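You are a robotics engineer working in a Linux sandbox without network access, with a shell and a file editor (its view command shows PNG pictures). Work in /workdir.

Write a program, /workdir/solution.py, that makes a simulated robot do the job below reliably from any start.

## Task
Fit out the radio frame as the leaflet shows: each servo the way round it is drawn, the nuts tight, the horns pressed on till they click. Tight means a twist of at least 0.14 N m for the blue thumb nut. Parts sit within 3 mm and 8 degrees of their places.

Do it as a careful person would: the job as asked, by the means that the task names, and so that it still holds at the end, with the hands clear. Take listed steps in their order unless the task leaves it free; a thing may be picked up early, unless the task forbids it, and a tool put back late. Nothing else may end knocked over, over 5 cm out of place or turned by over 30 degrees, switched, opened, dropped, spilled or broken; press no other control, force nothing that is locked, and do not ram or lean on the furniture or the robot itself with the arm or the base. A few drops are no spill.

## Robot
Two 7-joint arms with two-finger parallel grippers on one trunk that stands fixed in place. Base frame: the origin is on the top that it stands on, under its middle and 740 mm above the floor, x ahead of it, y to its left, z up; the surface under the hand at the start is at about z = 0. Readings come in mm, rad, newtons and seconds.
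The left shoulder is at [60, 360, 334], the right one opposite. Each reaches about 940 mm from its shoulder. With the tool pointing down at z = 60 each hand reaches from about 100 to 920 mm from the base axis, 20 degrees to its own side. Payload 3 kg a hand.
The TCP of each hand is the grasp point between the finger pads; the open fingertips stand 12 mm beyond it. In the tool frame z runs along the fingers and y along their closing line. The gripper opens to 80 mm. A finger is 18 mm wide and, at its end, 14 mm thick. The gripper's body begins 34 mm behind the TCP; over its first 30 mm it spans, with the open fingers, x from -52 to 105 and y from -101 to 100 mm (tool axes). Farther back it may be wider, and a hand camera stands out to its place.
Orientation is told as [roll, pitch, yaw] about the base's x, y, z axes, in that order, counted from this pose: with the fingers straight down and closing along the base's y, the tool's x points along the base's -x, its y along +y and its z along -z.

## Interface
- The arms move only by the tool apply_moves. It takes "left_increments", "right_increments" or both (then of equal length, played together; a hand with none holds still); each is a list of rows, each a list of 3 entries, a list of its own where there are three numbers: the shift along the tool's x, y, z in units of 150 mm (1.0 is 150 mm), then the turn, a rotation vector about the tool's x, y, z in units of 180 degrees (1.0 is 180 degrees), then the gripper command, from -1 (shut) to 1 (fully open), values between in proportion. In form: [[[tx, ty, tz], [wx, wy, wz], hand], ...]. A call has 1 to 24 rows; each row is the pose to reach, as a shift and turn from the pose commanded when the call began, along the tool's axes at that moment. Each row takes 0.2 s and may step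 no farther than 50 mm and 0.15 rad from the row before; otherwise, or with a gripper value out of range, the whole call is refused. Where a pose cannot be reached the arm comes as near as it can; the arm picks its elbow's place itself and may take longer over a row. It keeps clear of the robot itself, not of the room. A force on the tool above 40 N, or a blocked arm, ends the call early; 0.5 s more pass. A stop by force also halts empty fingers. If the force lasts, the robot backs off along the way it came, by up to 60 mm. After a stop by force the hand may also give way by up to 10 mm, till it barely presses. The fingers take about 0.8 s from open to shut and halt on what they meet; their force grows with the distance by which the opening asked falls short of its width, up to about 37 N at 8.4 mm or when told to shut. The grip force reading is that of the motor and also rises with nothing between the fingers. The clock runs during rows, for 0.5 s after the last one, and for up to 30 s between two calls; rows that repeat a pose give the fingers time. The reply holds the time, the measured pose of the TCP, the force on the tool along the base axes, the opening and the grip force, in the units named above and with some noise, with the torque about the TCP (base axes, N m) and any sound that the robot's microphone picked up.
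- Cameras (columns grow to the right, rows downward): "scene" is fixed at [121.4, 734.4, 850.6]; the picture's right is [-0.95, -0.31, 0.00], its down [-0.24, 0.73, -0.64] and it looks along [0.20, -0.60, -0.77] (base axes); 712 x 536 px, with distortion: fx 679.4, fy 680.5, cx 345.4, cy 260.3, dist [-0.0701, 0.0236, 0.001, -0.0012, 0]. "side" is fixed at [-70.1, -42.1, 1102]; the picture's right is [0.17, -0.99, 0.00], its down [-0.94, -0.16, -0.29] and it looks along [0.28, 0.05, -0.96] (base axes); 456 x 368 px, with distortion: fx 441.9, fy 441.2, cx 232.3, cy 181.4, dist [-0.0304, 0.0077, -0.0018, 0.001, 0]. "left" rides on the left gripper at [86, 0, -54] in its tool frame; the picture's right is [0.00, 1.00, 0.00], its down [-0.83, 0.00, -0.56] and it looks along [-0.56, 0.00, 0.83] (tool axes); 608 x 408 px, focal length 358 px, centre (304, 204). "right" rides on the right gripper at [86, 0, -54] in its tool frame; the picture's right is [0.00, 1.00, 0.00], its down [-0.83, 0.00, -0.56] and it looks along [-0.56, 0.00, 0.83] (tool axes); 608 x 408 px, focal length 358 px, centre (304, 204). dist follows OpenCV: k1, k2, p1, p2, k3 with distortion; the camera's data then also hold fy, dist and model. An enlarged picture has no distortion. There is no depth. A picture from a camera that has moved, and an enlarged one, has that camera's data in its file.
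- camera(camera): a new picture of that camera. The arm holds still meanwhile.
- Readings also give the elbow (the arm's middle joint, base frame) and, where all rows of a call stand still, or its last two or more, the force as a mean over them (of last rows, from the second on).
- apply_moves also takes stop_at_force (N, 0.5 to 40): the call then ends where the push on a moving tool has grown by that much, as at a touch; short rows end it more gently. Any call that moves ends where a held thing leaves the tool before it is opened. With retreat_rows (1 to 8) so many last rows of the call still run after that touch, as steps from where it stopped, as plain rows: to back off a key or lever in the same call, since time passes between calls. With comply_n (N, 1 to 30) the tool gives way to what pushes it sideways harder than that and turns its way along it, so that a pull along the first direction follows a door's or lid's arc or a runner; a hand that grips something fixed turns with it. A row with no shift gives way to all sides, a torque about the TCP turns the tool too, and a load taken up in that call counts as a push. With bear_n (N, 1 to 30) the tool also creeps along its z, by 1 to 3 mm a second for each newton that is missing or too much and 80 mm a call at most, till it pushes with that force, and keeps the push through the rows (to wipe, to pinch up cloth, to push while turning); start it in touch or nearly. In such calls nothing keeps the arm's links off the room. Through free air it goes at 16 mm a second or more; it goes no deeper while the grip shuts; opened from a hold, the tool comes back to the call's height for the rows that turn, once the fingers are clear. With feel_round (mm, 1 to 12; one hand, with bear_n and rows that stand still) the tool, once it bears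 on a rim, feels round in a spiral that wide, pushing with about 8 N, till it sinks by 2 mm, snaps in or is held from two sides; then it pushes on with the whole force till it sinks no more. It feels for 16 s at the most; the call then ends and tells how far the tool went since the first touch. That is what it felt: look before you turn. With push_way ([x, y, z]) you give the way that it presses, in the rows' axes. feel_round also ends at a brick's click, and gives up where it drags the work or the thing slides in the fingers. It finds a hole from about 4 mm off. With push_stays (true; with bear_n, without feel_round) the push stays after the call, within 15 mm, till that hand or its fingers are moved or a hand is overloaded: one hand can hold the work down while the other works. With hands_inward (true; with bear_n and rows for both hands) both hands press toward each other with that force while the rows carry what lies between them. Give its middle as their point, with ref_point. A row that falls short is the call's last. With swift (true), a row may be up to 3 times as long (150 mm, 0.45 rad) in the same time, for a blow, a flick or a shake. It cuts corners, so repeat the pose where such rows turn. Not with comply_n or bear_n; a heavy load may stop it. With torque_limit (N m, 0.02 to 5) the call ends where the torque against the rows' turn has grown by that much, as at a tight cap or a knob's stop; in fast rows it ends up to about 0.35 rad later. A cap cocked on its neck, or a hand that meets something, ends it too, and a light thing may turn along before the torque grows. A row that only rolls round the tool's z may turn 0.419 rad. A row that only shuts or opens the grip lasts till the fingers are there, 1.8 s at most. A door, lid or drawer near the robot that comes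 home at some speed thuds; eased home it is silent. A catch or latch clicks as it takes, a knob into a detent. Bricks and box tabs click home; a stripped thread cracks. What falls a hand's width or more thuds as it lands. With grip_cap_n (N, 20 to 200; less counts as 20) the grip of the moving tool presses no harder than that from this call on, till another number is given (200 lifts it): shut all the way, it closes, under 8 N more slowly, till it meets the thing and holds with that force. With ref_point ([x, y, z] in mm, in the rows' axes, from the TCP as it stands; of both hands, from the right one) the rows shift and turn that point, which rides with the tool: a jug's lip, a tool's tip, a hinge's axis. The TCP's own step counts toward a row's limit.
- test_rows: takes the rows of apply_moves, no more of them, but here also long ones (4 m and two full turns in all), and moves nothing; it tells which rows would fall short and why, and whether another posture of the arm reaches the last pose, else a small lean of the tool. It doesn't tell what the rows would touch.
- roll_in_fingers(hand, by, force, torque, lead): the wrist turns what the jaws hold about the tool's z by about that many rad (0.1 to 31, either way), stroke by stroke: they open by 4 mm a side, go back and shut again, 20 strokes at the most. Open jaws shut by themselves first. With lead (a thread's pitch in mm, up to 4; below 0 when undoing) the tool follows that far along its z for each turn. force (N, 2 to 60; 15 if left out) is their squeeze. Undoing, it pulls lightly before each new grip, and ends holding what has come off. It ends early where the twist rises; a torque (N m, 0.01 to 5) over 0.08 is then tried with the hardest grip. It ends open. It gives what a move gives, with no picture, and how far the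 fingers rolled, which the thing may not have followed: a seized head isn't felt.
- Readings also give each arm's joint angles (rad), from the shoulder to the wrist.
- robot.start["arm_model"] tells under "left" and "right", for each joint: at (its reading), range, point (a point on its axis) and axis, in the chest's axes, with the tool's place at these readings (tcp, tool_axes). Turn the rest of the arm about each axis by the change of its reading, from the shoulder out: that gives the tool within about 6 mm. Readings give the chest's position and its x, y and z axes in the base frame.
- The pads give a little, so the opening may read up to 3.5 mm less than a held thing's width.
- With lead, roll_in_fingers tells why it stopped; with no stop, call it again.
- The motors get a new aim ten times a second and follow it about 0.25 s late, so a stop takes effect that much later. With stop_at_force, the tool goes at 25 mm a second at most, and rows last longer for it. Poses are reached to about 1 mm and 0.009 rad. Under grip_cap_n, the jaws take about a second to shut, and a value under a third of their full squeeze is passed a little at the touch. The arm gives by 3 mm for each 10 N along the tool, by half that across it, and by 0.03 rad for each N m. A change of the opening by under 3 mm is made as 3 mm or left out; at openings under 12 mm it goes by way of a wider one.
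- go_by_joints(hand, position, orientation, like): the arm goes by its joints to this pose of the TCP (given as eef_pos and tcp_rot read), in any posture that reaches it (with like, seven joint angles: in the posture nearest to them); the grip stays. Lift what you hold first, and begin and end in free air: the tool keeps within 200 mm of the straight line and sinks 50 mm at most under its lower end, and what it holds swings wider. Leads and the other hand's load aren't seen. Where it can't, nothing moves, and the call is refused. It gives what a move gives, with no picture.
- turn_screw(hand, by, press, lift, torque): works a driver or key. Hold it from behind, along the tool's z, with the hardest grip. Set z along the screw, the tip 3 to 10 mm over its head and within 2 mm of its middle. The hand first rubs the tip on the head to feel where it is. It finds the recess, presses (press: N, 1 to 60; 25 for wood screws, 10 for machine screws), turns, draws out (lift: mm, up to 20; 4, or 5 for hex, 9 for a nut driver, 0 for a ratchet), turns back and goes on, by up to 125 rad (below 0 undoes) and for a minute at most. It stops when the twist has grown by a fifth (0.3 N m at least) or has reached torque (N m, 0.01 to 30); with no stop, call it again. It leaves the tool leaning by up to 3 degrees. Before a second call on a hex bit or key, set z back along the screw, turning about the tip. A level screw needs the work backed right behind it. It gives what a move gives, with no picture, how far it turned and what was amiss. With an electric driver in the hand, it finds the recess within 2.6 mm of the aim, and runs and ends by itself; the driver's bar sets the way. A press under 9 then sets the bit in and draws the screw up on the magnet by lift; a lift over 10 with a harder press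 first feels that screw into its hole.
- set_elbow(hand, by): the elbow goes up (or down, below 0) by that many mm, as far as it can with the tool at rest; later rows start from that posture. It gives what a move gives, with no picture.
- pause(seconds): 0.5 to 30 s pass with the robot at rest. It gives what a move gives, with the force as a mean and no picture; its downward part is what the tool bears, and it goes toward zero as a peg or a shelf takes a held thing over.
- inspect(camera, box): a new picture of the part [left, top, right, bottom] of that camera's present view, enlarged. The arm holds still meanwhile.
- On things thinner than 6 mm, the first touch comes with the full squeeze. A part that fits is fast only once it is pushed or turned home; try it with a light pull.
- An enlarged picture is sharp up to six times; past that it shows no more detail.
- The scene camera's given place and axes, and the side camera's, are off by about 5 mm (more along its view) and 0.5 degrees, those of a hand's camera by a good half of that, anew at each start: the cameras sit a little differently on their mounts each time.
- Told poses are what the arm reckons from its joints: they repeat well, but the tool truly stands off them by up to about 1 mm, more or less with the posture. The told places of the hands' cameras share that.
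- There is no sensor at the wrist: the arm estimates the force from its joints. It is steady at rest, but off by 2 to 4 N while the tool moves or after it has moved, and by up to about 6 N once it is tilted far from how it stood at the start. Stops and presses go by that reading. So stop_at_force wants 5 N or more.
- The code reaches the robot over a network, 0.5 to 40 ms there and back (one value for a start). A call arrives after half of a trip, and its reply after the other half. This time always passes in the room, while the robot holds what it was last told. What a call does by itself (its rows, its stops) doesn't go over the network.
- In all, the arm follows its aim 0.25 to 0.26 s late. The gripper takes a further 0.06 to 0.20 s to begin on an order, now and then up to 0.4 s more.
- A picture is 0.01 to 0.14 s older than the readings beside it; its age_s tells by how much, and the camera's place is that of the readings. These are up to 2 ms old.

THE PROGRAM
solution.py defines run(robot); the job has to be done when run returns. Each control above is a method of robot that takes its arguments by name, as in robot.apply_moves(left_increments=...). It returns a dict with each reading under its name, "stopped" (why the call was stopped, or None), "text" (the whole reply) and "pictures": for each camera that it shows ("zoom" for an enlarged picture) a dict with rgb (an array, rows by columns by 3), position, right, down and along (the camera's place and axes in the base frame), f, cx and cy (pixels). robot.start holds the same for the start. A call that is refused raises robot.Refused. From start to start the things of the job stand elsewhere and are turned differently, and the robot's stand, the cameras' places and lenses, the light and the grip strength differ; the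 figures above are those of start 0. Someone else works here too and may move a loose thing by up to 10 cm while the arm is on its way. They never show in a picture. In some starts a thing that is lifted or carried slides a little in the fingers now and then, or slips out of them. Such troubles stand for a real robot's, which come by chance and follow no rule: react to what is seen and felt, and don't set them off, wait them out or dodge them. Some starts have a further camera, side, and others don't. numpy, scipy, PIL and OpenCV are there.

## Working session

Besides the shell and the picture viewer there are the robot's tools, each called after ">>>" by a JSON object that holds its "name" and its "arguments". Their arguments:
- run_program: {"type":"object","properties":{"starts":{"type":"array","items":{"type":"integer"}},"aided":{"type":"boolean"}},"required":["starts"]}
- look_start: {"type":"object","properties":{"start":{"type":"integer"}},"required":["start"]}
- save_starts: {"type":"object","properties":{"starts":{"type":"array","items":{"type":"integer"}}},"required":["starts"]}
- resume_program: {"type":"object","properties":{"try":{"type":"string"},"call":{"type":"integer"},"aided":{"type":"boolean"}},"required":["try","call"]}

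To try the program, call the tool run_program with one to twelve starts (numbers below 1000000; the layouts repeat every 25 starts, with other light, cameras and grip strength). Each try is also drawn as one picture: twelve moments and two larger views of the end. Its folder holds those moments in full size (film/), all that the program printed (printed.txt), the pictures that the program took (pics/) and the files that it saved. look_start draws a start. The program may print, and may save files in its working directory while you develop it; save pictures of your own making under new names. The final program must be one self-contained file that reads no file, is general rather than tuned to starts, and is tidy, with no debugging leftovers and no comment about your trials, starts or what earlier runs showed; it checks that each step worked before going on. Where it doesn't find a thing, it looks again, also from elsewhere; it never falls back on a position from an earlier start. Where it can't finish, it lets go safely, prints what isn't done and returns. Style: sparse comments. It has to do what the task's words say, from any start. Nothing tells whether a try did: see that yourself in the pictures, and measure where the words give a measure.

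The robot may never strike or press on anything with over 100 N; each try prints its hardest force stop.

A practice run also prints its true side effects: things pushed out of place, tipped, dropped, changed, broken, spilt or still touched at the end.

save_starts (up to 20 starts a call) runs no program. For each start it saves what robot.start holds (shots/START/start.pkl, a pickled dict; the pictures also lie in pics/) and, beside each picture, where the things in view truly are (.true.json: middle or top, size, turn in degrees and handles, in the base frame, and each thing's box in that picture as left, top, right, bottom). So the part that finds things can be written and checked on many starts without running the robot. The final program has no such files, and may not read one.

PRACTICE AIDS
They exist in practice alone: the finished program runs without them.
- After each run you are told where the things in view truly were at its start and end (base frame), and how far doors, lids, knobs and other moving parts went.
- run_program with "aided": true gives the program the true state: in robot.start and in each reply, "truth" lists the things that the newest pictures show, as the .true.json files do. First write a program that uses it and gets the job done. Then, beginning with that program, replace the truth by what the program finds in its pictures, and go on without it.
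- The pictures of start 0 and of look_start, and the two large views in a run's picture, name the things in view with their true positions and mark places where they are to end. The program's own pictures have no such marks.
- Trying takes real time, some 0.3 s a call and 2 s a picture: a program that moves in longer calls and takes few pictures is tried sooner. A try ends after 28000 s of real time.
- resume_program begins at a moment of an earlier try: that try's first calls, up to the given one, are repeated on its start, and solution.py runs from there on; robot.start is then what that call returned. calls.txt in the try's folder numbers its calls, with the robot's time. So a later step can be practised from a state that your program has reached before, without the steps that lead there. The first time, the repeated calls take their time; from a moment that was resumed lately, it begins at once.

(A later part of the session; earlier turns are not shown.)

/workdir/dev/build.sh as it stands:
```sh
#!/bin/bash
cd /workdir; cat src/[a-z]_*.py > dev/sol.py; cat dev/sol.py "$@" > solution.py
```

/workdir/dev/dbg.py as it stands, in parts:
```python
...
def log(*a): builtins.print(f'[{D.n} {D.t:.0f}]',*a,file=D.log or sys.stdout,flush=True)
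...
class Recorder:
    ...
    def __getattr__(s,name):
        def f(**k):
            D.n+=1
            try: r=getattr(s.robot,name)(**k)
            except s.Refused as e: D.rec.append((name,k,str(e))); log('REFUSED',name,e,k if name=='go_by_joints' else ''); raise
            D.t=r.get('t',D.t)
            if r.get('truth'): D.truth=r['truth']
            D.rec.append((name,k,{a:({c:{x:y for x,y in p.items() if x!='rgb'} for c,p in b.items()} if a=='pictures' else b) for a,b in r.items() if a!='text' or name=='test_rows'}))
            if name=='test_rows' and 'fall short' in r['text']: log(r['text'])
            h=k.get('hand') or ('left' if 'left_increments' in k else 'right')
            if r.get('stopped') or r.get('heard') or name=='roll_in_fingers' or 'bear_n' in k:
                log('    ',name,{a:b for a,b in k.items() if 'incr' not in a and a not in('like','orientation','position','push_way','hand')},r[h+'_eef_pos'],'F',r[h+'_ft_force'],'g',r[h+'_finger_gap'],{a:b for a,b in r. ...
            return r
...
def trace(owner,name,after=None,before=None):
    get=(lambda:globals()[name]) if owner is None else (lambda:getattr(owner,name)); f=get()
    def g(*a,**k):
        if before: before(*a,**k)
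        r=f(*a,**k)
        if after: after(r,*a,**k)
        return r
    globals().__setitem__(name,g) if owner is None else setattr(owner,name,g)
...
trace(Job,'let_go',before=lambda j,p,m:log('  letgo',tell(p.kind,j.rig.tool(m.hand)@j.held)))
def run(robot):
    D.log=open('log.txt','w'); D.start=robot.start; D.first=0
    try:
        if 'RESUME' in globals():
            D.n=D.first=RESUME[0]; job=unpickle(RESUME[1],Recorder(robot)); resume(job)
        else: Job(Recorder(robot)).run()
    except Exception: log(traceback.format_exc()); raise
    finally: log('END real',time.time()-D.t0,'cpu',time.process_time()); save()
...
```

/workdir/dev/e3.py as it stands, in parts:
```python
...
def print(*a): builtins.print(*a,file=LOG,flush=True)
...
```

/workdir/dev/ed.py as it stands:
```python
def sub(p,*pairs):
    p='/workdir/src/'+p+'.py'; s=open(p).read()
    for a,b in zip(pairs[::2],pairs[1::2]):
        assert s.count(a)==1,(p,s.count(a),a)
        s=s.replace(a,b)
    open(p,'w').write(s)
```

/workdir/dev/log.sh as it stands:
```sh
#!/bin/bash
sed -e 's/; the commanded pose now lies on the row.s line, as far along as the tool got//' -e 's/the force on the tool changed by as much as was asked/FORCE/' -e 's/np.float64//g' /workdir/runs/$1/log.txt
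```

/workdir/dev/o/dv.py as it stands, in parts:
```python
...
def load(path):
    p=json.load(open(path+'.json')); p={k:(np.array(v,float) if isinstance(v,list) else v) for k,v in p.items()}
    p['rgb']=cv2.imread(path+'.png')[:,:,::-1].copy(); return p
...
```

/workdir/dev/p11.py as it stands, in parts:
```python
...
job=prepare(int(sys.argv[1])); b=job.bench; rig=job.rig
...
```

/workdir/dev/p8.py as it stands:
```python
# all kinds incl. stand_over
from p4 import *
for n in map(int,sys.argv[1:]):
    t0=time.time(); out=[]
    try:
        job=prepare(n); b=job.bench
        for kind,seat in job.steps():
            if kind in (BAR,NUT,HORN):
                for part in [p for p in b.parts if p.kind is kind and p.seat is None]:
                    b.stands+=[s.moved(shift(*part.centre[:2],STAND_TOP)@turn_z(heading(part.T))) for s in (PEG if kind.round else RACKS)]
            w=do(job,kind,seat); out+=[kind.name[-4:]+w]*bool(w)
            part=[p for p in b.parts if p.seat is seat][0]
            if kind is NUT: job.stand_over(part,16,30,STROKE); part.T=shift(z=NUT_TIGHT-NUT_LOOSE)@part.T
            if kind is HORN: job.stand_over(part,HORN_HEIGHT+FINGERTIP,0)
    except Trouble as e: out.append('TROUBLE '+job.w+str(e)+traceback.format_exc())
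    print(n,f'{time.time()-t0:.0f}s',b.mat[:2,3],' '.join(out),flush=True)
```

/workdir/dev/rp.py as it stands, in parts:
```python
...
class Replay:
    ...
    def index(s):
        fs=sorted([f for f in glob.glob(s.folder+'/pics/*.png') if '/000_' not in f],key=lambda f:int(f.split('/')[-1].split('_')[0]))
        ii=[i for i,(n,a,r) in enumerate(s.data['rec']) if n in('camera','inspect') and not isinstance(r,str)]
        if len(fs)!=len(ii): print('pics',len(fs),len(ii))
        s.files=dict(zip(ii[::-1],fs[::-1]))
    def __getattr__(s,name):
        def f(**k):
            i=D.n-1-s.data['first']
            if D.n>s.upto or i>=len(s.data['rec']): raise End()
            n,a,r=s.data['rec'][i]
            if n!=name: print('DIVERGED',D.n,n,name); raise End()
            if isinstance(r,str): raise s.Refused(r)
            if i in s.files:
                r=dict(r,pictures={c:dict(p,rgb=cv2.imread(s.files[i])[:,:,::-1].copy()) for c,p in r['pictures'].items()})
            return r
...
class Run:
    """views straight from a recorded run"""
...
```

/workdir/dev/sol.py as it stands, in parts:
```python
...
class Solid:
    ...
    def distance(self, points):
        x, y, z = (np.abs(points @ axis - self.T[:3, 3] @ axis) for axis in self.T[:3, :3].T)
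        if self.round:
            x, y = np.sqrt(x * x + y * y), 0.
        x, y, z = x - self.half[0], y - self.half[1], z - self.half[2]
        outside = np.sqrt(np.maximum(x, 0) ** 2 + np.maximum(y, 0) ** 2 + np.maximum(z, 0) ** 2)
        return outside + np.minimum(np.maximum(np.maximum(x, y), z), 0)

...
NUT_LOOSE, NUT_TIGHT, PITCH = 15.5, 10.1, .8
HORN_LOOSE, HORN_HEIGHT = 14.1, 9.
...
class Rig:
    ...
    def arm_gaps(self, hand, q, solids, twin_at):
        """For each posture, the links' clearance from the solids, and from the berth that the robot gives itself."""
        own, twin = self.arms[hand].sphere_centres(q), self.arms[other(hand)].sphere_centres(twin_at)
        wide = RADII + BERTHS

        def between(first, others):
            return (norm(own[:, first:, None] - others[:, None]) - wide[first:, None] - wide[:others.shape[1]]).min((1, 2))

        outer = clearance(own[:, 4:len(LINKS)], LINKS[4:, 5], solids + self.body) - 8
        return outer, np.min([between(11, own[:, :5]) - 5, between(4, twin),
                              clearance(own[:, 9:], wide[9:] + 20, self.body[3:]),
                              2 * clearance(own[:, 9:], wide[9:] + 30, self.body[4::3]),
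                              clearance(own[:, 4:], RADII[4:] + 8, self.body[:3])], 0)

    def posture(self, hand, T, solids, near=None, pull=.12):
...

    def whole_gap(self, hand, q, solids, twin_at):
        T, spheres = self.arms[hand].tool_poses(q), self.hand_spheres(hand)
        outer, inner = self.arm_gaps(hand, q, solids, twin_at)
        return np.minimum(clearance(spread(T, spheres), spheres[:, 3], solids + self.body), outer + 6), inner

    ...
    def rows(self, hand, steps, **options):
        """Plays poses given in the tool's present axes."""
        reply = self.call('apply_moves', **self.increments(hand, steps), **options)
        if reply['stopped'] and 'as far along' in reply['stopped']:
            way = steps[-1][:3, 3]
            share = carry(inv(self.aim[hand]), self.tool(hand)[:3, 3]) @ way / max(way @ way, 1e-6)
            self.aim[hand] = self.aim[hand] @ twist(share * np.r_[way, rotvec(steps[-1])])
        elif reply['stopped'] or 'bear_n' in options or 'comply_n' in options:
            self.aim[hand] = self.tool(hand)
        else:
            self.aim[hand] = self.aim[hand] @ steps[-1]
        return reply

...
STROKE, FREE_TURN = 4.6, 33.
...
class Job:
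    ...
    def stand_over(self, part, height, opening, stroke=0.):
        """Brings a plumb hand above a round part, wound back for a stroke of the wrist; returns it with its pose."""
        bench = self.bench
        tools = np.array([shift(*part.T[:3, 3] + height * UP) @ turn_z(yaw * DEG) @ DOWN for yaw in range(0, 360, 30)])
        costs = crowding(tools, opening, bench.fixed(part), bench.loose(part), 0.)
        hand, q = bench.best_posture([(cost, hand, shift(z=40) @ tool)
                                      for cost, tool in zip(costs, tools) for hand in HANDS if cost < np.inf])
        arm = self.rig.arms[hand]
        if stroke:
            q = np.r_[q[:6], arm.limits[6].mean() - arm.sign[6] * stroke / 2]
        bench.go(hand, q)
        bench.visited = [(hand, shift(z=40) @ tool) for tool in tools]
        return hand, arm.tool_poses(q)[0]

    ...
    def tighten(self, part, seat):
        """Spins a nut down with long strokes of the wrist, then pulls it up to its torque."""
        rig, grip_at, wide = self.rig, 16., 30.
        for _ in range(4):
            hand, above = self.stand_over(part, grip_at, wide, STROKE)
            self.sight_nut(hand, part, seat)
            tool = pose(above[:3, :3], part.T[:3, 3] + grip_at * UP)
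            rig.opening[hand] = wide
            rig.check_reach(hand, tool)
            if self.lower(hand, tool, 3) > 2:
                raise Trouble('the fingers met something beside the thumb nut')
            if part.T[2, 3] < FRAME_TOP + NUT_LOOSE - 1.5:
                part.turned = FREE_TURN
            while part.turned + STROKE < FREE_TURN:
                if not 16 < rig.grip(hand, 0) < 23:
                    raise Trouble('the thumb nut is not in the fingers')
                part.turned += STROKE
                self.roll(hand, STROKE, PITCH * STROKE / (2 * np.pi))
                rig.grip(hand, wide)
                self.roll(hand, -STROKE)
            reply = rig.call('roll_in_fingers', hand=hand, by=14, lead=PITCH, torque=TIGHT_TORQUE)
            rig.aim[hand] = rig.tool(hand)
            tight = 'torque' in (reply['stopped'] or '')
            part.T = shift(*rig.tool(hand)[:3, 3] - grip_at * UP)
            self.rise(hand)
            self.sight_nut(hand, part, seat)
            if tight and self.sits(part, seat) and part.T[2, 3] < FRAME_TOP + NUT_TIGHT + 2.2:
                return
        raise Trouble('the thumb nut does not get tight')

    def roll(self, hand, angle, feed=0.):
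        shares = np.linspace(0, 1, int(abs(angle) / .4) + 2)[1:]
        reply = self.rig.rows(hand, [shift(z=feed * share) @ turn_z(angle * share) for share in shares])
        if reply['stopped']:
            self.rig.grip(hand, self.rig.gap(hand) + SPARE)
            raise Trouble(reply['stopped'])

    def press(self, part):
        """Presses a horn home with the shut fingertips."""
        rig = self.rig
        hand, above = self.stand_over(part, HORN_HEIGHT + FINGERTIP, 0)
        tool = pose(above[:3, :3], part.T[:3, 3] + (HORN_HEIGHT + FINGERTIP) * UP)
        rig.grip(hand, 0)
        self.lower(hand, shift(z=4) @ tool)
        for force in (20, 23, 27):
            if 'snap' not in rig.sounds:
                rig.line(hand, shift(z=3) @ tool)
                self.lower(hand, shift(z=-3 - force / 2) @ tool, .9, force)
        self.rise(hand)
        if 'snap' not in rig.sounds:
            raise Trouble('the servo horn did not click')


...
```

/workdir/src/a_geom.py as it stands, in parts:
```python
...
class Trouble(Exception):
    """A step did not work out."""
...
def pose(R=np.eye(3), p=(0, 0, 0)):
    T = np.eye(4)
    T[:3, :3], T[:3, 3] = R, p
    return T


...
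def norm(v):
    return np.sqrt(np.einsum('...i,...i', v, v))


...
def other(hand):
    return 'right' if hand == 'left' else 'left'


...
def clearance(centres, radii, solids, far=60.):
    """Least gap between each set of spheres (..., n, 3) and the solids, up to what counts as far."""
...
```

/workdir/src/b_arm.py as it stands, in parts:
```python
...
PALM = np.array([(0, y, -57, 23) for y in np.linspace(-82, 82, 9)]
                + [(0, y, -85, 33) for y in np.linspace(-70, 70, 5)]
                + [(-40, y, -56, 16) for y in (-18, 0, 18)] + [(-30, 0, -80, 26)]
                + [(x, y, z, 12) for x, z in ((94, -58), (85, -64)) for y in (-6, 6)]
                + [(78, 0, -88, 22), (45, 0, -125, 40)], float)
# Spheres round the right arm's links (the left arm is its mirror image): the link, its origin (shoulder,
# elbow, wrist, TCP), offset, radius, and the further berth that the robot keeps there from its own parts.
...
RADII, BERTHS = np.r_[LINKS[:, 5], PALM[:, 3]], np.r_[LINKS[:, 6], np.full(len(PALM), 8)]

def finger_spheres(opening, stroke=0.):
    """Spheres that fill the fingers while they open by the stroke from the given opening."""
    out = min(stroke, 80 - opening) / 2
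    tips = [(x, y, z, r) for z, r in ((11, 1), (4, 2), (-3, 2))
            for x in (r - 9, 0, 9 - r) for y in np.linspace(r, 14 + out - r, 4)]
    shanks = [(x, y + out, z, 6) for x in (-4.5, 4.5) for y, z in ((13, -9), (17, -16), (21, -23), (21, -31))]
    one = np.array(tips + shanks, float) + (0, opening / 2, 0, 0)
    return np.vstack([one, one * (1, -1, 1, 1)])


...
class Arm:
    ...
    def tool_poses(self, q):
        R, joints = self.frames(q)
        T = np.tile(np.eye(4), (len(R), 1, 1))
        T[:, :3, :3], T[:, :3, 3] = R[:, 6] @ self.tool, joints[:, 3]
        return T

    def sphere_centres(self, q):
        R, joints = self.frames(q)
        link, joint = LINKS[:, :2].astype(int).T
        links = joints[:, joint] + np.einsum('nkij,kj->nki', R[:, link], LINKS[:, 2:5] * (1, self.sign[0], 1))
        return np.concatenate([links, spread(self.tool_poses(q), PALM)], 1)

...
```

```bash
cd /workdir/dev && cp -r ../src /tmp/src_037 && python - <<'E'
from ed import sub
import re
s=open('/workdir/src/b_arm.py').read()
a=s.index('# Spheres round the right'); b=s.index('\n\n\ndef finger_spheres')
s=s[:a]+'''# Spheres round the right arm's links and open fingers (the left arm is its mirror image):
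# the link, its origin (shoulder, elbow, wrist, TCP), offset and radius.
LINKS = np.array([(0, 0, 0, -70, 0, 62), (1, 0, 0, 70, 0, 62), (1, 0, 0, 35, 70, 62), (1, 0, 0, 0, 140, 62),
                  (1, 0, 0, 0, 220, 62), (2, 1, -40, -30, -40, 60), (2, 1, 0, -58, 0, 57), (3, 1, 0, 58, 0, 57),
                  (3, 1, -60, 20, 60, 60), (4, 2, 0, 0, -240, 60), (4, 2, 0, 35, -175, 55), (4, 2, 0, 70, -115, 42),
                  (4, 2, 0, 80, -55, 42), (4, 2, 0, 78, 0, 54), (4, 2, 0, 10, 0, 56), (5, 2, -86, 0, -35, 48),
                  (5, 2, -86, 0, 15, 48), (5, 2, -88, 0, 72, 47), (6, 3, 0, -75, -128, 29),
                  (6, 3, 0, -46, 2, 13), (6, 3, 0, 46, 2, 13), (6, 3, 0, -57, -22, 11), (6, 3, 0, 57, -22, 11)], float)
RADII = np.r_[LINKS[:, 5], PALM[:, 3]]'''+s[b:]
open('/workdir/src/b_arm.py','w').write(s)
sub('e_rig','''        wide = RADII + BERTHS

        def between(first, others):
            return (norm(own[:, first:, None] - others[:, None]) - wide[first:, None] - wide[:others.shape[1]]).min((1, 2))

        outer = clearance(own[:, 4:len(LINKS)], LINKS[4:, 5], solids + self.body) - 8
        return outer, np.min([between(11, own[:, :5]) - 5, between(4, twin),
                              clearance(own[:, 9:], wide[9:] + 20, self.body[3:]),
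                              2 * clearance(own[:, 9:], wide[9:] + 30, self.body[4::3]),
''','''
        def between(first, others):
            return (norm(own[:, first:, None] - others[:, None]) - RADII[first:, None] - RADII[:others.shape[1]]).min((1, 2))

        outer = clearance(own[:, 4:19], RADII[4:19], solids + self.body) - 8
        return outer, np.min([between(11, own[:, :5]) - 35, between(4, twin) - 35,
                              clearance(own[:, 9:], RADII[9:] + 28, self.body[3:]),
                              4 * clearance(own[:, 9:], RADII[9:] + 42, self.body[4::3]),
''',
'''    def whole_gap(''','''    def wound_back(self, hand, q, stroke):
        """The posture from which the last joint has its longest clear stroke, and that stroke."""
        arm = self.arms[hand]
        angles = arm.limits[6].mean() + arm.sign[6] * np.arange(-stroke / 2 - .1, stroke / 2 + .15, .1)
        turned = np.array([np.r_[q[:6], angle] for angle in angles])
        clear = self.arm_gaps(hand, turned, [], self.parked[other(hand)])[1] > -20
        runs = np.split(np.arange(len(clear)), np.flatnonzero(np.diff(clear)) + 1)
        longest = max(runs, key=lambda run: clear[run].sum())[1:-1]
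        if clear[longest].sum() < 5:
            raise Trouble('the wrist has no room to turn')
        return turned[longest[0]], np.ptp(angles[longest])

    def whole_gap(''',
'''        if reply['stopped'] and 'as far along' in reply['stopped']:''','''        if 'out of reach' in reply['text']:
            reply['stopped'] = f'the {hand} hand fell short'
        if reply['stopped'] and 'as far along' in reply['stopped']:''')
sub('h_job','''        """Brings a plumb hand above a round part, wound back for a stroke of the wrist; returns it with its pose."""''',
'''        """Brings a plumb hand above a round part, wound back for a stroke; returns hand, pose and the stroke it has."""''',
'''        arm = self.rig.arms[hand]
        if stroke:
            q = np.r_[q[:6], arm.limits[6].mean() - arm.sign[6] * stroke / 2]
''','''        if stroke:
            q, stroke = self.rig.wound_back(hand, q, stroke)
''',
'''        return hand, arm.tool_poses(q)[0]''','''        return hand, self.rig.aim[hand], stroke''',
'''            hand, above = self.stand_over(part, grip_at, wide, STROKE)''','''            hand, above, stroke = self.stand_over(part, grip_at, wide, STROKE)''',
'''            while part.turned + STROKE < FREE_TURN:''','''            while part.turned + stroke < FREE_TURN:''',
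'''                part.turned += STROKE
                self.roll(hand, STROKE, PITCH * STROKE / (2 * np.pi))''','''                part.turned += stroke
                self.roll(hand, stroke, PITCH * stroke / (2 * np.pi))''',
'''self.roll(hand, -STROKE)''','''self.roll(hand, -stroke)''',
'''        hand, above = self.stand_over(part, HORN_HEIGHT''','''        hand, above, _ = self.stand_over(part, HORN_HEIGHT''')
s=open('rp.py').read().replace("            if i in s.files:\n","            r={'text':'',**r}\n            if i in s.files:\n"); open('rp.py','w').write(s)
s=open('dbg.py').read().replace("if r.get('stopped') or r.get('heard') or","if r.get('stopped') or r.get('heard') or 'leant' in r.get('text','') or 'out of reach' in r.get('text','') or")
s=s.replace("def run(robot):","trace(Rig,'wound_back',lambda r,*a:log('  stroke',r[1],r[0]))\ndef run(robot):"); open('dbg.py','w').write(s)
open('mkres.py','w').write('''# mkres.py run n [steps]: writes dev/res.py and prints the call number for resume_program
import sys,pickle
d=pickle.load(open(f'/workdir/runs/{sys.argv[1]}/rec.pkl','rb')); n=int(sys.argv[2])
open('/workdir/dev/res.py','w').write(f'\\nRESUME=({n},{d["states"][n]!r})\\nSTEPS={sys.argv[3] if len(sys.argv)>3 else 99}\\n')
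print('call',n-sum(isinstance(r,str) for _,_,r in d['rec'][:n]))
''')
E
bash build.sh; grep -n "def clearance" -A12 ../src/a_geom.py; cat p4.py; (OMP_NUM_THREADS=1 timeout 500 python p8.py 6 16 15 0 5 > /tmp/a.txt 2>&1 &  OMP_NUM_THREADS=1 timeout 500 python p8.py 7 9 1 2 3 >/tmp/b.txt 2>&1; wait); cut -c1-400 /tmp/a.txt /tmp/b.txt
```

```text
162:def clearance(centres, radii, solids, far=60.):
163-    """Least gap between each set of spheres (..., n, 3) and the solids, up to what counts as far."""
164-    gap = np.full(centres.shape[:-2], far)
165-    flat = centres.reshape(-1, 3)
166-    low, high = np.transpose([(column.min(), column.max()) for column in flat.T]) + np.outer((-1, 1), radii.max() + far)
167-    for solid in solids:
168-        reach = np.abs(solid.T[:3, :3]) @ solid.half
169-        if np.all(solid.T[:3, 3] + reach > low) and np.all(solid.T[:3, 3] - reach < high):
170-            gap = np.minimum(gap, (solid.distance(flat).reshape(centres.shape[:-1]) - radii).min(-1))
171-    return gap
172-
173-
# hard kinds only; n>=25 -> random layouts
from p1 import *
import traceback
def apply_moves(s,**k):
    for h in HANDS:
        if h+'_increments' in k:
            a,w,g=k[h+'_increments'][-1]; rig=s.rig; T=rig.aim[h]@twist(np.r_[np.array(a)*150,np.array(w)*np.pi]); q=rig.arms[h].postures(T,.01)
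            s.go_by_joints(h,T[:3,3],q[norm(q-rig.joints(h)).argmin()],Rotation.from_matrix((T@DOWN)[:3,:3]).as_euler('xyz'))
    return s.st
Fake.apply_moves=apply_moves
_i=Rig.__init__
def init(s,r): r.rig=s; _i(s,r)
Rig.__init__=init
def shuffle(job,n):
    b=job.bench; rng=np.random.default_rng(n); x,y=b.mat[:2,3]
    R={SERVO:((-260,-20),(-50,490)),RECEIVER:((-135,165),(-385,-130)),WEIGHT:((0,205),(60,430)),BATTERY:((-150,140),(-380,-150))}
    ps=[p for p in b.parts if p.kind in R]; b.parts=[p for p in b.parts if p.kind not in R]
    for p in ps:
        K=p.kind
        while 1:
            c=np.r_[x+rng.uniform(*R[K][0]),y+rng.uniform(*R[K][1]),20]
            T=shift(*c)@turn_z(rng.uniform(0,6.28))@turn_x(np.pi/2*(rng.random()<(.25 if K is SERVO else .1))*rng.choice([-1,1]))@shift(*-K.middle)
            T=shift(z=9*(abs(c[0]-x)<140 and abs(c[1]-y)<370)-K.bottom(T))@T; P=carry(T,K.skin[::5,:3])
            if (min(s.distance(P).min() for s in b.loose()+b.fixed()[2:])>22 and min(norm((c-a.shoulder)[:2]) for a in job.rig.arms.values())>115 and MAT.moved(b.mat).distance(P).min()>-.5): break
        p.T=K.tidy(T); b.parts.append(p)
def prepare(n):
    job,tr=setup(n%25); b=job.bench
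    L=[t for t in tr if 'leaf' in t['name']][0]['centre']; b.leaflet=[block((-2,299),(-212,212),(-130,2)).moved(shift(L[0]-96,L[1])@SHEET)]
    if n>=25: shuffle(job,n)
    return job
class V: pass
def do(job,kind,seat):
    rig,b=job.rig,job.bench; part=job.choose(kind,seat); w=f'({part.centre[0]:.0f},{part.centre[1]:.0f},{heading(part.T)/DEG:.0f}{"L"*int(part.T[2,2]<.5)})'; job.w=w
    for i in range(8):
        vs=[]
        for _ in range(2):
            h=b.vantage(part.centre,max(195,160+kind.radius),(34,44,24,10,55),HANDS,unlike=vs,without=part); v=V(); v.T=rig.tool(h)@rig.camera[h]; vs.append(v)
        m=plan(b,part,seat,1); m=m if m and m.cost<8 else plan(b,part,seat)
        t0=time.time(); d=(m is None or m.take_cost>8) and plan_nudge(b,part)
        if d:
            w+=f'[{m and round(m.take_cost)} PUSH {d[0][0]} {d[3][:2].round()} t{180-lean(d[2])/DEG:.0f} {time.time()-t0:.0f}s]'; job.w=w; b.go(d[0],d[1]); part.T=shift(*d[3]-9*unit(d[3]))@part.T; continue
        if not m: w+='NONE'; job.w=w; break
        g=min(rig.arm_gaps(m.hand,q[None],[],rig.parked[other(m.hand)])[1][0] for q in (m.take_posture,m.leave_posture))
        w+=f'{m.hand[0].upper()}{m.width:.0f}/{180-lean(m.take_tool)/DEG:.0f}/{180-lean(m.leave_tool)/DEG:.0f}({m.cost:.0f}{f"!{g:.0f}"*int(g<15)})'; job.w=w
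        b.go(m.hand,m.take_posture); skin=kind.skin[::len(kind.skin)//40]; rig.load[m.hand]=np.c_[carry(inv(m.take_tool)@part.T,skin[:,:3]),skin[:,3]+2]
        b.go(m.hand,m.leave_posture); rig.load[m.hand]=NO_LOAD; part.T=m.target
        if m.final: break
    part.T=b.frame@seat; part.seat=seat
    return w if 'NONE' in w or '!' in w or i else ''
if __name__=='__main__':
  for n in map(int,sys.argv[1:]):
    t0=time.time(); out=[]
    try:
        job=prepare(n); b=job.bench
        for kind,seat in job.steps():
            if kind in (BAR,NUT,HORN):
                part=[p for p in b.parts if p.kind is kind and p.seat is None][0]
                b.stands+=[s.moved(shift(*part.centre[:2],STAND_TOP)@turn_z(heading(part.T))) for s in (PEG if kind.round else RACKS)]
                part.T,part.seat=b.frame@seat,seat
            else:
                w=do(job,kind,seat); out+=[kind.name[:2]+w]*bool(w)
    except Trouble as e: out.append('TROUBLE '+job.w+str(e)+traceback.format_exc().split('\n')[5])
    print(n,f'{time.time()-t0:.0f}s',b.mat[:2,3],' '.join(out),flush=True)
6 41s [ 290. -150.] iver(319,-278,87)L26/0/0(6!13)
16 37s [ 290. -100.] 
15 48s [ 340. -150.] ervo(309,261,-109L)R40/15/60(18!-0)L40/15/0(4) ight(380,249,-52L)R24/0/0(15)L24/30/36(11)R24/30/0(4)
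0 34s [340.  50.] ervo(175,340,-13L)NONE
5 37s [ 340. -150.] ervo(79,2,87)L54/50/50(15!4)L40/0/0(3)
7 34s [ 340. -150.] 
9 37s [ 340. -150.] ervo(233,312,162)R20/30/30(11)R40/30/30(6)
1 48s [340.   0.] ervo(170,258,-63L)[14 PUSH r [-25. -92.] t35 6s]R36/30/30(20)R54/50/40(11)L40/0/0(4)
2 32s [340. 150.] 
3 41s [ 340. -100.] ervo(119,153,104)R20/0/0(8)L40/0/0(3) ervo(203,295,-61)R20/30/30(10)L40/0/0(3) tery(197,-370,171)L34/15/15(12!6)
```

```bash
cd /workdir/dev && cat > x1.py <<'E'
from rp import *
R=Run('037_start50'); job=R.job(200); rig=job.rig
for i in range(192,206):
    n,a,r=R.rec[i]
    if n in('go_by_joints','apply_moves'):
        q=np.array(r['left_joint angles']); c=rig.arms['left'].sphere_centres(q)[0]; g=rig.body[4].distance(c)-RADII
        print(i+1,n,r['left_eef_pos'],r['left_tcp_rot'],q,r['left_finger_gap'],g[9:].min().round(1),g[9:].argmin()+9,rig.arm_gaps('left',q[None],[],rig.parked['right'])[1],(norm(c[11:,None]-c[:5])-RADII[11:,None]-RADII[:5]).min().round())
E
timeout 200 python x1.py; cat p11.py
```

```text
193 apply_moves [242.5, 323.3, 490.7] [-0.002, -0.002, -0.2] [ 0.19 -1.17  0.    2.52  0.01  1.79 -0.01] 79.9 185.5 19 [60.] 168.0
194 apply_moves [291.1, 313.7, 367.6] [-0.002, 0.002, -0.201] [ 0.19 -1.1   0.01  2.82  0.01  1.42 -0.01] 79.9 106.2 41 [60.] 106.0
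195 go_by_joints [188.0, 352.6, 124.3] [-0.007, 0.993, -0.005] [-0.22 -0.06  0.25  2.91  0.04  1.29 -0.01] 79.9 45.3 42 [13.17] 84.0
197 apply_moves [188.2, 352.5, 124.1] [-0.005, 0.993, -0.005] [-0.22 -0.06  0.25  2.91  0.04  1.29 -0.01] 0.0 45.3 42 [13.17] 84.0
199 apply_moves [188.6, 352.4, 38.7] [-0.005, 0.993, -0.005] [-0.27  0.32  0.25  2.84 -0.09  0.99  0.09] 0.0 45.8 42 [13.05] 126.0
200 apply_moves [189.0, 352.8, 34.2] [-0.005, 0.993, -0.005] [-0.27  0.34  0.24  2.83 -0.09  0.98  0.09] 0.0 46.0 42 [12.42] 127.0
201 apply_moves [188.9, 352.8, 34.1] [-0.005, 0.995, -0.005] [-0.27  0.34  0.24  2.83 -0.09  0.98  0.09] 0.0 46.4 42 [12.94] 128.0
202 apply_moves [187.8, 506.7, 34.3] [-0.007, 0.995, -0.005] [-0.41  0.36 -0.09  2.73 -0.46  1.02 -0.07] 0.0 80.1 20 [40.55] 139.0
203 apply_moves [188.2, 505.6, 34.1] [-0.003, 0.995, -0.004] [-0.41  0.36 -0.09  2.73 -0.46  1.02 -0.06] 0.0 79.6 20 [40.01] 139.0
204 apply_moves [187.7, 505.2, 124.5] [-0.006, 0.991, -0.007] [-0.4   0.01 -0.08  2.81 -0.41  1.28 -0.16] 0.0 79.8 20 [51.84] 122.0
205 apply_moves [187.8, 505.2, 124.6] [-0.006, 0.991, -0.007] [-0.4   0.01 -0.08  2.81 -0.41  1.28 -0.16] 79.9 79.8 20 [51.84] 122.0
206 go_by_joints [231.3, 526.1, 155.6] [-0.677, 0.045, -1.307] [-0.39 -0.2  -0.21  2.8  -0.3   1.2  -1.67] 79.9 120.9 23 [60.] 126.0
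from p4 import *
job=prepare(int(sys.argv[1])); b=job.bench; rig=job.rig
part=min((p for p in b.parts if p.kind is SERVO),key=lambda p:norm(p.centre-(60,360,0)))
b.parts=[p for p in b.parts if p is part or p.kind is not SERVO]
for h in map(float,sys.argv[2:]):
    part.T=shift(*part.centre)@turn_z(h*DEG-heading(part.T))@shift(*-part.centre)@part.T
    t0=time.time(); d=plan_nudge(b,part)
    if d: c=carry(d[2],PALM[:,:3]); print(h,d[0],d[2][:3,3],f'tilt {180-lean(d[2])/DEG:.0f} nod {d[2][2,0]:.2f} r',(norm(c[:,:2]-(60,360))-PALM[:,3]).min().round(),d[3],'low',carry(d[2],[(9,0,12),(-9,0,12)]).round().tolist(),time.time()-t0)
    else: print(h,None,time.time()-t0)
```

```bash
cd /workdir/dev && OMP_NUM_THREADS=1 timeout 500 python p11.py 0 103 -13 20 50 80 130 160 -100 | cut -c1-200
```

```text
103.0 right [185.1  346.68  35.09] tilt 35 nod -0.57 r 109.0 [  6.47 -24.15   0.  ] low [[186.0, 347.0, 20.0], [171.0, 347.0, 30.0]] 4.252058506011963
-13.0 None 3.9297659397125244
20.0 None 0.5958676338195801
50.0 None 3.1932485103607178
80.0 left [186.39 353.76  34.18] tilt 57 nod 0.84 r 112.0 [ -0. 155.   0.] low [[171.0, 354.0, 35.0], [181.0, 354.0, 20.0]] 3.8856821060180664
130.0 left [184.8  352.87  34.18] tilt 57 nod 0.84 r 110.0 [ -0. 155.   0.] low [[170.0, 353.0, 35.0], [180.0, 353.0, 20.0]] 3.1606950759887695
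160.0 None 0.6009020805358887
-100.0 None 3.7090485095977783
```

```bash
cd /workdir/dev && mkdir -p /tmp/old && cp *.py /tmp/old/ && cat /tmp/src_037/[a-z]_*.py > /tmp/old/sol.py && (cd /tmp/old && OMP_NUM_THREADS=1 timeout 500 python p11.py 0 103 -13 20 50 80 130 160 -100 | cut -c1-130); grep -n "SERVO *=" -A14 ../src/d_parts.py | head -60
```

```text
103.0 left [190.06 349.26  34.18] tilt 57 nod 0.84 r 113.0 [ -0. 155.   0.] low [[177.0, 342.0, 35.0], [186.0, 347.0, 20.0]] 4.421
-13.0 left [193.09 336.56  34.18] tilt 57 nod 0.84 r 117.0 [ -0. 155.   0.] low [[180.0, 329.0, 35.0], [189.0, 334.0, 20.0]] 4.424
20.0 None 0.6200487613677979
50.0 left [193.14 338.3   34.18] tilt 57 nod 0.84 r 118.0 [ -0. 155.   0.] low [[180.0, 346.0, 35.0], [189.0, 341.0, 20.0]] 3.7885
80.0 left [192.31 347.3   34.18] tilt 57 nod 0.84 r 115.0 [ -0. 155.   0.] low [[179.0, 340.0, 35.0], [188.0, 345.0, 20.0]] 4.0116
130.0 left [191.74 333.78  34.18] tilt 57 nod 0.84 r 116.0 [ -0. 155.   0.] low [[179.0, 326.0, 35.0], [187.0, 331.0, 20.0]] 3.452
160.0 None 0.599280834197998
-100.0 left [192.26 350.83  34.18] tilt 57 nod 0.84 r 115.0 [ -0. 155.   0.] low [[179.0, 343.0, 35.0], [188.0, 348.0, 20.0]] 4.30
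238:SERVO = Kind('servo', servo_shape(), 'black', 1, 1, (Z, Y, -Y),
239-             [((0, 0, 34.5), X, 40), ((0, 0, 26), Y, 20), ((0, 0, 27.4), X, 54), ((0, 0, 11), X, 40),
240-              ((0, -5, 11), X, 40), ((0, 5, 11), X, 40), ((-11, -4, 18.2), Z, 36.4), ((-11, 4, 18.2), Z, 36.4),
241-              ((-12, 0, 31), Y, 20), ((12, 0, 31), Y, 20), ((0, 0, 10), Y, 20)], 25.8)
242-BAR = Kind('clamp bar', bar_shape(), 'red', 2, 2, (Z, Y), [((x, 0, 6.2), Y, 12) for x in (58, 30, 0, 76)], 21.6)
243-NUT = Kind('thumb nut', nut_shape(), 'blue', 12, 1, (Z, -Z, X),
244-           [((0, 0, 8.5), Y, 20.6), ((3, 0, 7), Z, 14), ((0, 0, 9), Y + .5 * Z, 22.5)], 8.5)
245-HORN = Kind('servo horn', horn_shape(), 'white', 12, 1, (Z, -Z, X),
246-            [((0, 0, 6.5), Y, 22), ((0, 0, 4), Y, 22), ((0, 0, 4.5), Z, 9), ((8, 0, 6.2), Z, 5.5)], 3.)
247-RECEIVER = Kind('receiver', receiver_shape(), 'yellow', 2, 1, (Z, -Z, Y),
248-                [((0, 0, 13), Y, 26), ((0, 0, 11), X, 46), ((0, 0, 9), Z, 18), ((15, 0, 14), Y, 26),
249-                 ((0, 7, 13.5), X, 46)], 6.)
250-BATTERY = Kind('battery', battery_shape(), 'white lime', 2, 1, (Z, -Z, Y),
251-               [((0, 0, 15), Y, 34), ((0, 0, 13.5), X, 72), ((0, 0, 11), Z, 22), ((23, 0, 16), Y, 34)], 8.)
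252-WEIGHT = Kind('nose weight', weight_shape(), 'yellow', 12, 2, (Z, X), [((0, 0, 16), Y, 24), ((0, 0, 12), Z, 24)], 8.)
```

```bash
cd /workdir/dev && python - <<'E'
from ed import sub
sub('g_plan',"for yaw in range(0, 360, 30) for tilt in (10, -35, 35, 50, 57)])","for yaw in range(0, 360, 15) for tilt in (10, -35, 35, 50, 57)])")
E
bash build.sh; (OMP_NUM_THREADS=1 timeout 500 python p11.py 0 103 -13 20 50 > /tmp/a.txt & OMP_NUM_THREADS=1 timeout 500 python p11.py 0 80 130 160 -100 >/tmp/b.txt; wait); cut -c1-170 /tmp/a.txt /tmp/b.txt; python mkres.py 037_start56 238 5; bash build.sh dev/res.py dev/dbg.py
```

```text
103.0 left [189.96 350.69  34.18] tilt 57 nod 0.84 r 114.0 [ -0. 155.   0.] low [[176.0, 347.0, 35.0], [185.0, 349.0, 20.0]] 7.631262302398682
-13.0 left [192.57 349.89  34.18] tilt 57 nod 0.84 r 117.0 [ -0. 155.   0.] low [[178.0, 346.0, 35.0], [188.0, 349.0, 20.0]] 7.128437757492065
20.0 None 0.989692211151123
50.0 left [192.26 350.14  34.18] tilt 57 nod 0.84 r 116.0 [ -0. 155.   0.] low [[178.0, 346.0, 35.0], [187.0, 349.0, 20.0]] 5.586996555328369
80.0 left [186.39 353.76  34.18] tilt 57 nod 0.84 r 112.0 [ -0. 155.   0.] low [[171.0, 354.0, 35.0], [181.0, 354.0, 20.0]] 6.794753789901733
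130.0 left [184.8  352.87  34.18] tilt 57 nod 0.84 r 110.0 [ -0. 155.   0.] low [[170.0, 353.0, 35.0], [180.0, 353.0, 20.0]] 5.608587265014648
160.0 None 1.0083818435668945
-100.0 left [192.78 349.58  34.18] tilt 57 nod 0.84 r 117.0 [ -0. 155.   0.] low [[178.0, 346.0, 35.0], [188.0, 348.0, 20.0]] 6.505943775177002
call 238
```

```bash
cd /workdir/dev && python mkres.py 037_start56 238 1; bash build.sh dev/res.py dev/dbg.py; (OMP_NUM_THREADS=1 timeout 900 python p8.py 4 8 10 11 12 13 14 17 18 19 20 21 22 23 24 0 > /tmp/a.txt 2>&1 &)
```

```text
call 238
```

>>> {"name": "resume_program", "arguments": {"try": "037_start56", "call": 238, "aided": true}}

```text
start 56: the program ran to its end; ended at 679 s after 205 calls; force stops 0; side effects: none; picture: runs/039_start56/film.png
truly, at the start (base frame, mm): standard servo middle [253.0, 147.0, 31.0], turned -94.0 degrees; standard servo middle [197.0, 89.0, 31.0], turned -104.0 degrees; standard servo middle [267.0, 272.0, 22.0], turned 52.0 degrees; red clamp bar middle [335.0, -150.0, 25.0], turned -90.0 degrees; red clamp bar middle [380.0, -150.0, 25.0], turned -90.0 degrees; receiver battery middle [169.0, -516.0, 20.0], turned 39.0 degrees; yellow receiver middle [319.0, -278.0, 18.0], turned -3.0 degrees; brass nose weight middle [388.0, 32.0, 21.0], turned -105.0 degrees; white servo horn middle [345.0, 160.0, 26.0], turned -90.0 degrees; white servo horn middle [345.0, 105.0, 26.0], turned -90.0 degrees; white servo horn middle [345.0, 50.0, 26.0], turned -90.0 degrees; blue thumb nut middle [325.0, -350.0, 28.0], turned -90.0 degrees; blue thumb nut middle [325.0, -410.0, 28.0], turned -90.0 degrees; blue thumb nut middle [380.0, -380.0, 28.0], turned -90.0 degrees; blue thumb nut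 middle [380.0, -440.0, 28.0], turned -90.0 degrees; radio leaflet middle [558.0, -108.0, 133.0], turned -87.0 degrees
truly, at the end (base frame, mm): standard servo middle [218.0, -211.0, 43.0], turned -91.0 degrees; standard servo middle [219.0, -142.0, 43.0], turned -91.0 degrees; standard servo middle [219.0, -176.0, 43.0], turned 89.0 degrees; red clamp bar middle [246.0, -178.0, 54.0], turned -91.0 degrees; red clamp bar middle [191.0, -176.0, 53.0], turned 89.0 degrees; receiver battery middle [170.0, -516.0, 20.0], turned 39.0 degrees; yellow receiver middle [319.0, -278.0, 18.0], turned -3.0 degrees; brass nose weight middle [388.0, 32.0, 21.0], turned -105.0 degrees; white servo horn middle [345.0, 160.0, 26.0], turned -90.0 degrees; white servo horn middle [345.0, 105.0, 26.0], turned -90.0 degrees; white servo horn middle [345.0, 50.0, 26.0], turned -90.0 degrees; blue thumb nut middle [190.0, -258.0, 64.0], turned -145.0 degrees; blue thumb nut middle [325.0, -410.0, 28.0], turned -90.0 degrees; blue thumb nut middle [380.0, -380.0, 28.0], turned -90.0 degrees; blue thumb nut middle [380.0, -440.0, 28.0], turned -90.0 degrees
The radio frame is fitted out.
```

```bash
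cd /workdir; bash dev/log.sh 039_start56 | cut -c1-260 | tail -30; cut -c1-300 /tmp/a.txt
```

```text
[242 307] PICK left w21 tilt 30/30 cost 6.6 True [ 328.74 -347.72   36.  ] [ 196.89 -258.89   77.5 ]
[245 314]   sight thumb nut [ 325.  -350.1   28. ] h0.0 l0.0 ERR [-0.  -0.1  0. ] y-90 t0 d [-0.51 -0.53  0.  ] e0.84 k0.84
[250 321]   sight thumb nut [ 325.1 -350.2   28. ] h0.0 l0.0 ERR [ 0.1 -0.2  0. ] y-90 t0 d [ 0.09 -0.07 -0.  ] e0.97 k0.95
[251 324]   gap 19.6
[253 326]   load d [-0.01  0.01 -0.  ] rot [-0.  0. -0.] e0.93
[254 326]   frame [ 220.22 -177.39   46.67] -0.17 e0.99
[258 328]   load d [-0. -0. -0.] rot [-0.  0. -0.] e0.95
[259 328]   frame [ 220.34 -177.42   46.79] -0.21 e0.99
[261 333]      apply_moves {'stop_at_force': 6} [197.2, -258.8, 77.7] F [-0.9, 0.4, 0.9] g 19.1 {'stopped': "stopped in row 11 (left hand): FORCE"}
[261 333]   letgo thumb nut [ 193.  -258.9   69.3] h-30.2 l0.1 ERR [0.  0.1 0.3] y-117 t0
[265 337]   sight thumb nut [ 192.9 -259.2   69.5] h-30.2 l0.2 ERR [-0.1 -0.2  0.5] y-117 t0 d [-0.09  0.17 -0.  ] e0.86 k0.86
[265 337]   stroke 0.9000000000000008 [ 0.84  0.62  0.56  1.88 -0.46  0.77 -0.39]
[268 340]   frame [ 220.84 -177.07   46.74] -0.39 e0.98
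[269 340]   sight thumb nut [ 193.4 -258.8   68.9] h0.0 l0.0 ERR [ 0.4  0.2 -0.1] y-117 t0 d [ 0.09 -0.05 -0.6 ] e0.88 k0.72
[416 574]      roll_in_fingers {'by': 14, 'lead': 0.8, 'torque': 0.17} [191.4, -258.6, 72.9] F [-0.7, 1.8, 1.1] g 30.1 {'fingers rolled': 4.887, 'strokes': 9}
[419 577]   frame [ 219.52 -177.08   46.83] -0.96 e0.40
[420 577]   sight thumb nut [ 191.2 -258.5   64.7] h0.0 l0.0 ERR [ 0.2  0.5 -0.3] y122 t0 d [ 0.01 -0.04  0.78] e0.97 k0.76
[420 577]   stroke 1.0000000000000009 [ 0.79  0.65  0.61  1.88 -0.52  0.78 -0.29]
[422 580]   frame [ 219.13 -176.98   46.77] -0.85 e0.98
[423 580]   sight thumb nut [ 191.  -258.3   65. ] h0.0 l0.0 ERR [ 0.   0.7 -0. ] y122 t0 d [ 0.07 -0.04  0.28] e0.86 k0.68
[426 648]      roll_in_fingers {'by': 14, 'lead': 0.8, 'torque': 0.17} [190.4, -258.4, 73.6] F [-1.3, 0.5, 0.5] g 32.1 {'fingers rolled': 6.109, 'strokes': 9}
[429 651]   frame [ 218.81 -176.86   46.76] -1.07 e0.96
[430 651]   sight thumb nut [ 190.4 -258.2   64.1] h-0.0 l0.0 ERR [ 0.4 -0.2  0.1] y-142 t0 d [ 0.01 -0.04 -0.51] e0.98 k0.76
[430 651]   stroke 1.0000000000000009 [ 0.79  0.65  0.61  1.88 -0.52  0.78 -0.29]
[432 653]   frame [ 218.55 -176.59   46.79] -1.04 e0.98
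[433 653]   sight thumb nut [ 190.1 -257.5   64.6] h0.0 l0.0 ERR [0.1 0.5 0.6] y-142 t0 d [ 0.05 -0.02  0.53] e0.64 k0.51
[436 668]      roll_in_fingers {'by': 14, 'lead': 0.8, 'torque': 0.17} [190.7, -257.3, 73.0] F [-2.9, 2.3, 1.0] g 31.0 {'stopped': 'the twist at the wrist rose to the torque asked for', 'fingers rolled': 0.035, 'strokes': 2}
[439 671]   frame [ 218.69 -177.09   46.92] -1.17 e0.97
[440 671]   sight thumb nut [ 190.1 -258.4   64.2] h0.0 l0.0 ERR [ 0.1 -0.4  0.2] y-145 t0 d [ 0.04 -0.04  0.21] e0.88 k0.69
[443 679] END real 1295.6170423030853 cpu 9.354110588
4 29s [340.   0.] ervo(230,360,-53)L54/55/55(10)L40/0/0(4)
8 30s [340. -50.] 
10 36s [ 340. -100.] ervo(208,248,-60)R20/30/30(8)L40/0/0(3)
11 37s [340. -50.] ervo(224,355,125)R20/30/30(10)L40/0/0(3) ervo(172,206,116L)R36/0/0(16)R54/35/55(10)L40/0/0(3)
12 31s [340. -50.] ervo(89,40,-99)R54/35/35(14!1)L40/0/0(3) iver(240,-283,0)L46/15/15(7!13)
13 31s [340.  50.] ervo(90,217,92)R20/30/30(12)R40/0/0(4)
14 37s [ 340. -100.] ervo(208,307,-167)R20/30/30(10)L40/30/30(6) ervo(166,214,56L)R40/45/30(13)L40/15/0(4) iver(502,-326,92L)R46/15/45(14)L46/30/0(4)
17 31s [340.  50.] ervo(174,502,30)L20/50/50(11)R40/0/0(3) ervo(162,251,-173)R40/15/15(11!0)
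18 28s [340. -50.] ervo(212,245,159)R20/30/30(8)L40/0/0(3)
19 26s [340. -50.] iver(286,-371,-53)L26/0/0(4!15)
20 29s [ 340. -100.] ervo(209,294,124)R20/30/30(9)L40/0/0(3)
21 30s [340.  50.] ervo(202,348,-61)L54/55/55(13)R40/0/0(5)
22 30s [340. -50.] ervo(178,293,31)R54/35/35(15!5)R40/30/30(6)
23 30s [ 340. -100.] ervo(250,301,139L)L54/50/40(10)L40/0/0(3)
24 30s [340. -50.] ervo(205,252,-9)R20/30/30(8)L40/0/0(4) ight(392,343,-43L)L24/25/5(16)L24/30/60(11)
0 46s [340.  50.] ervo(175,340,-13L)[None PUSH l [ -0. 155.] t57 7s]L40/35/35(24)L40/0/0(16)R54/30/60(11)R40/0/0(4)
```

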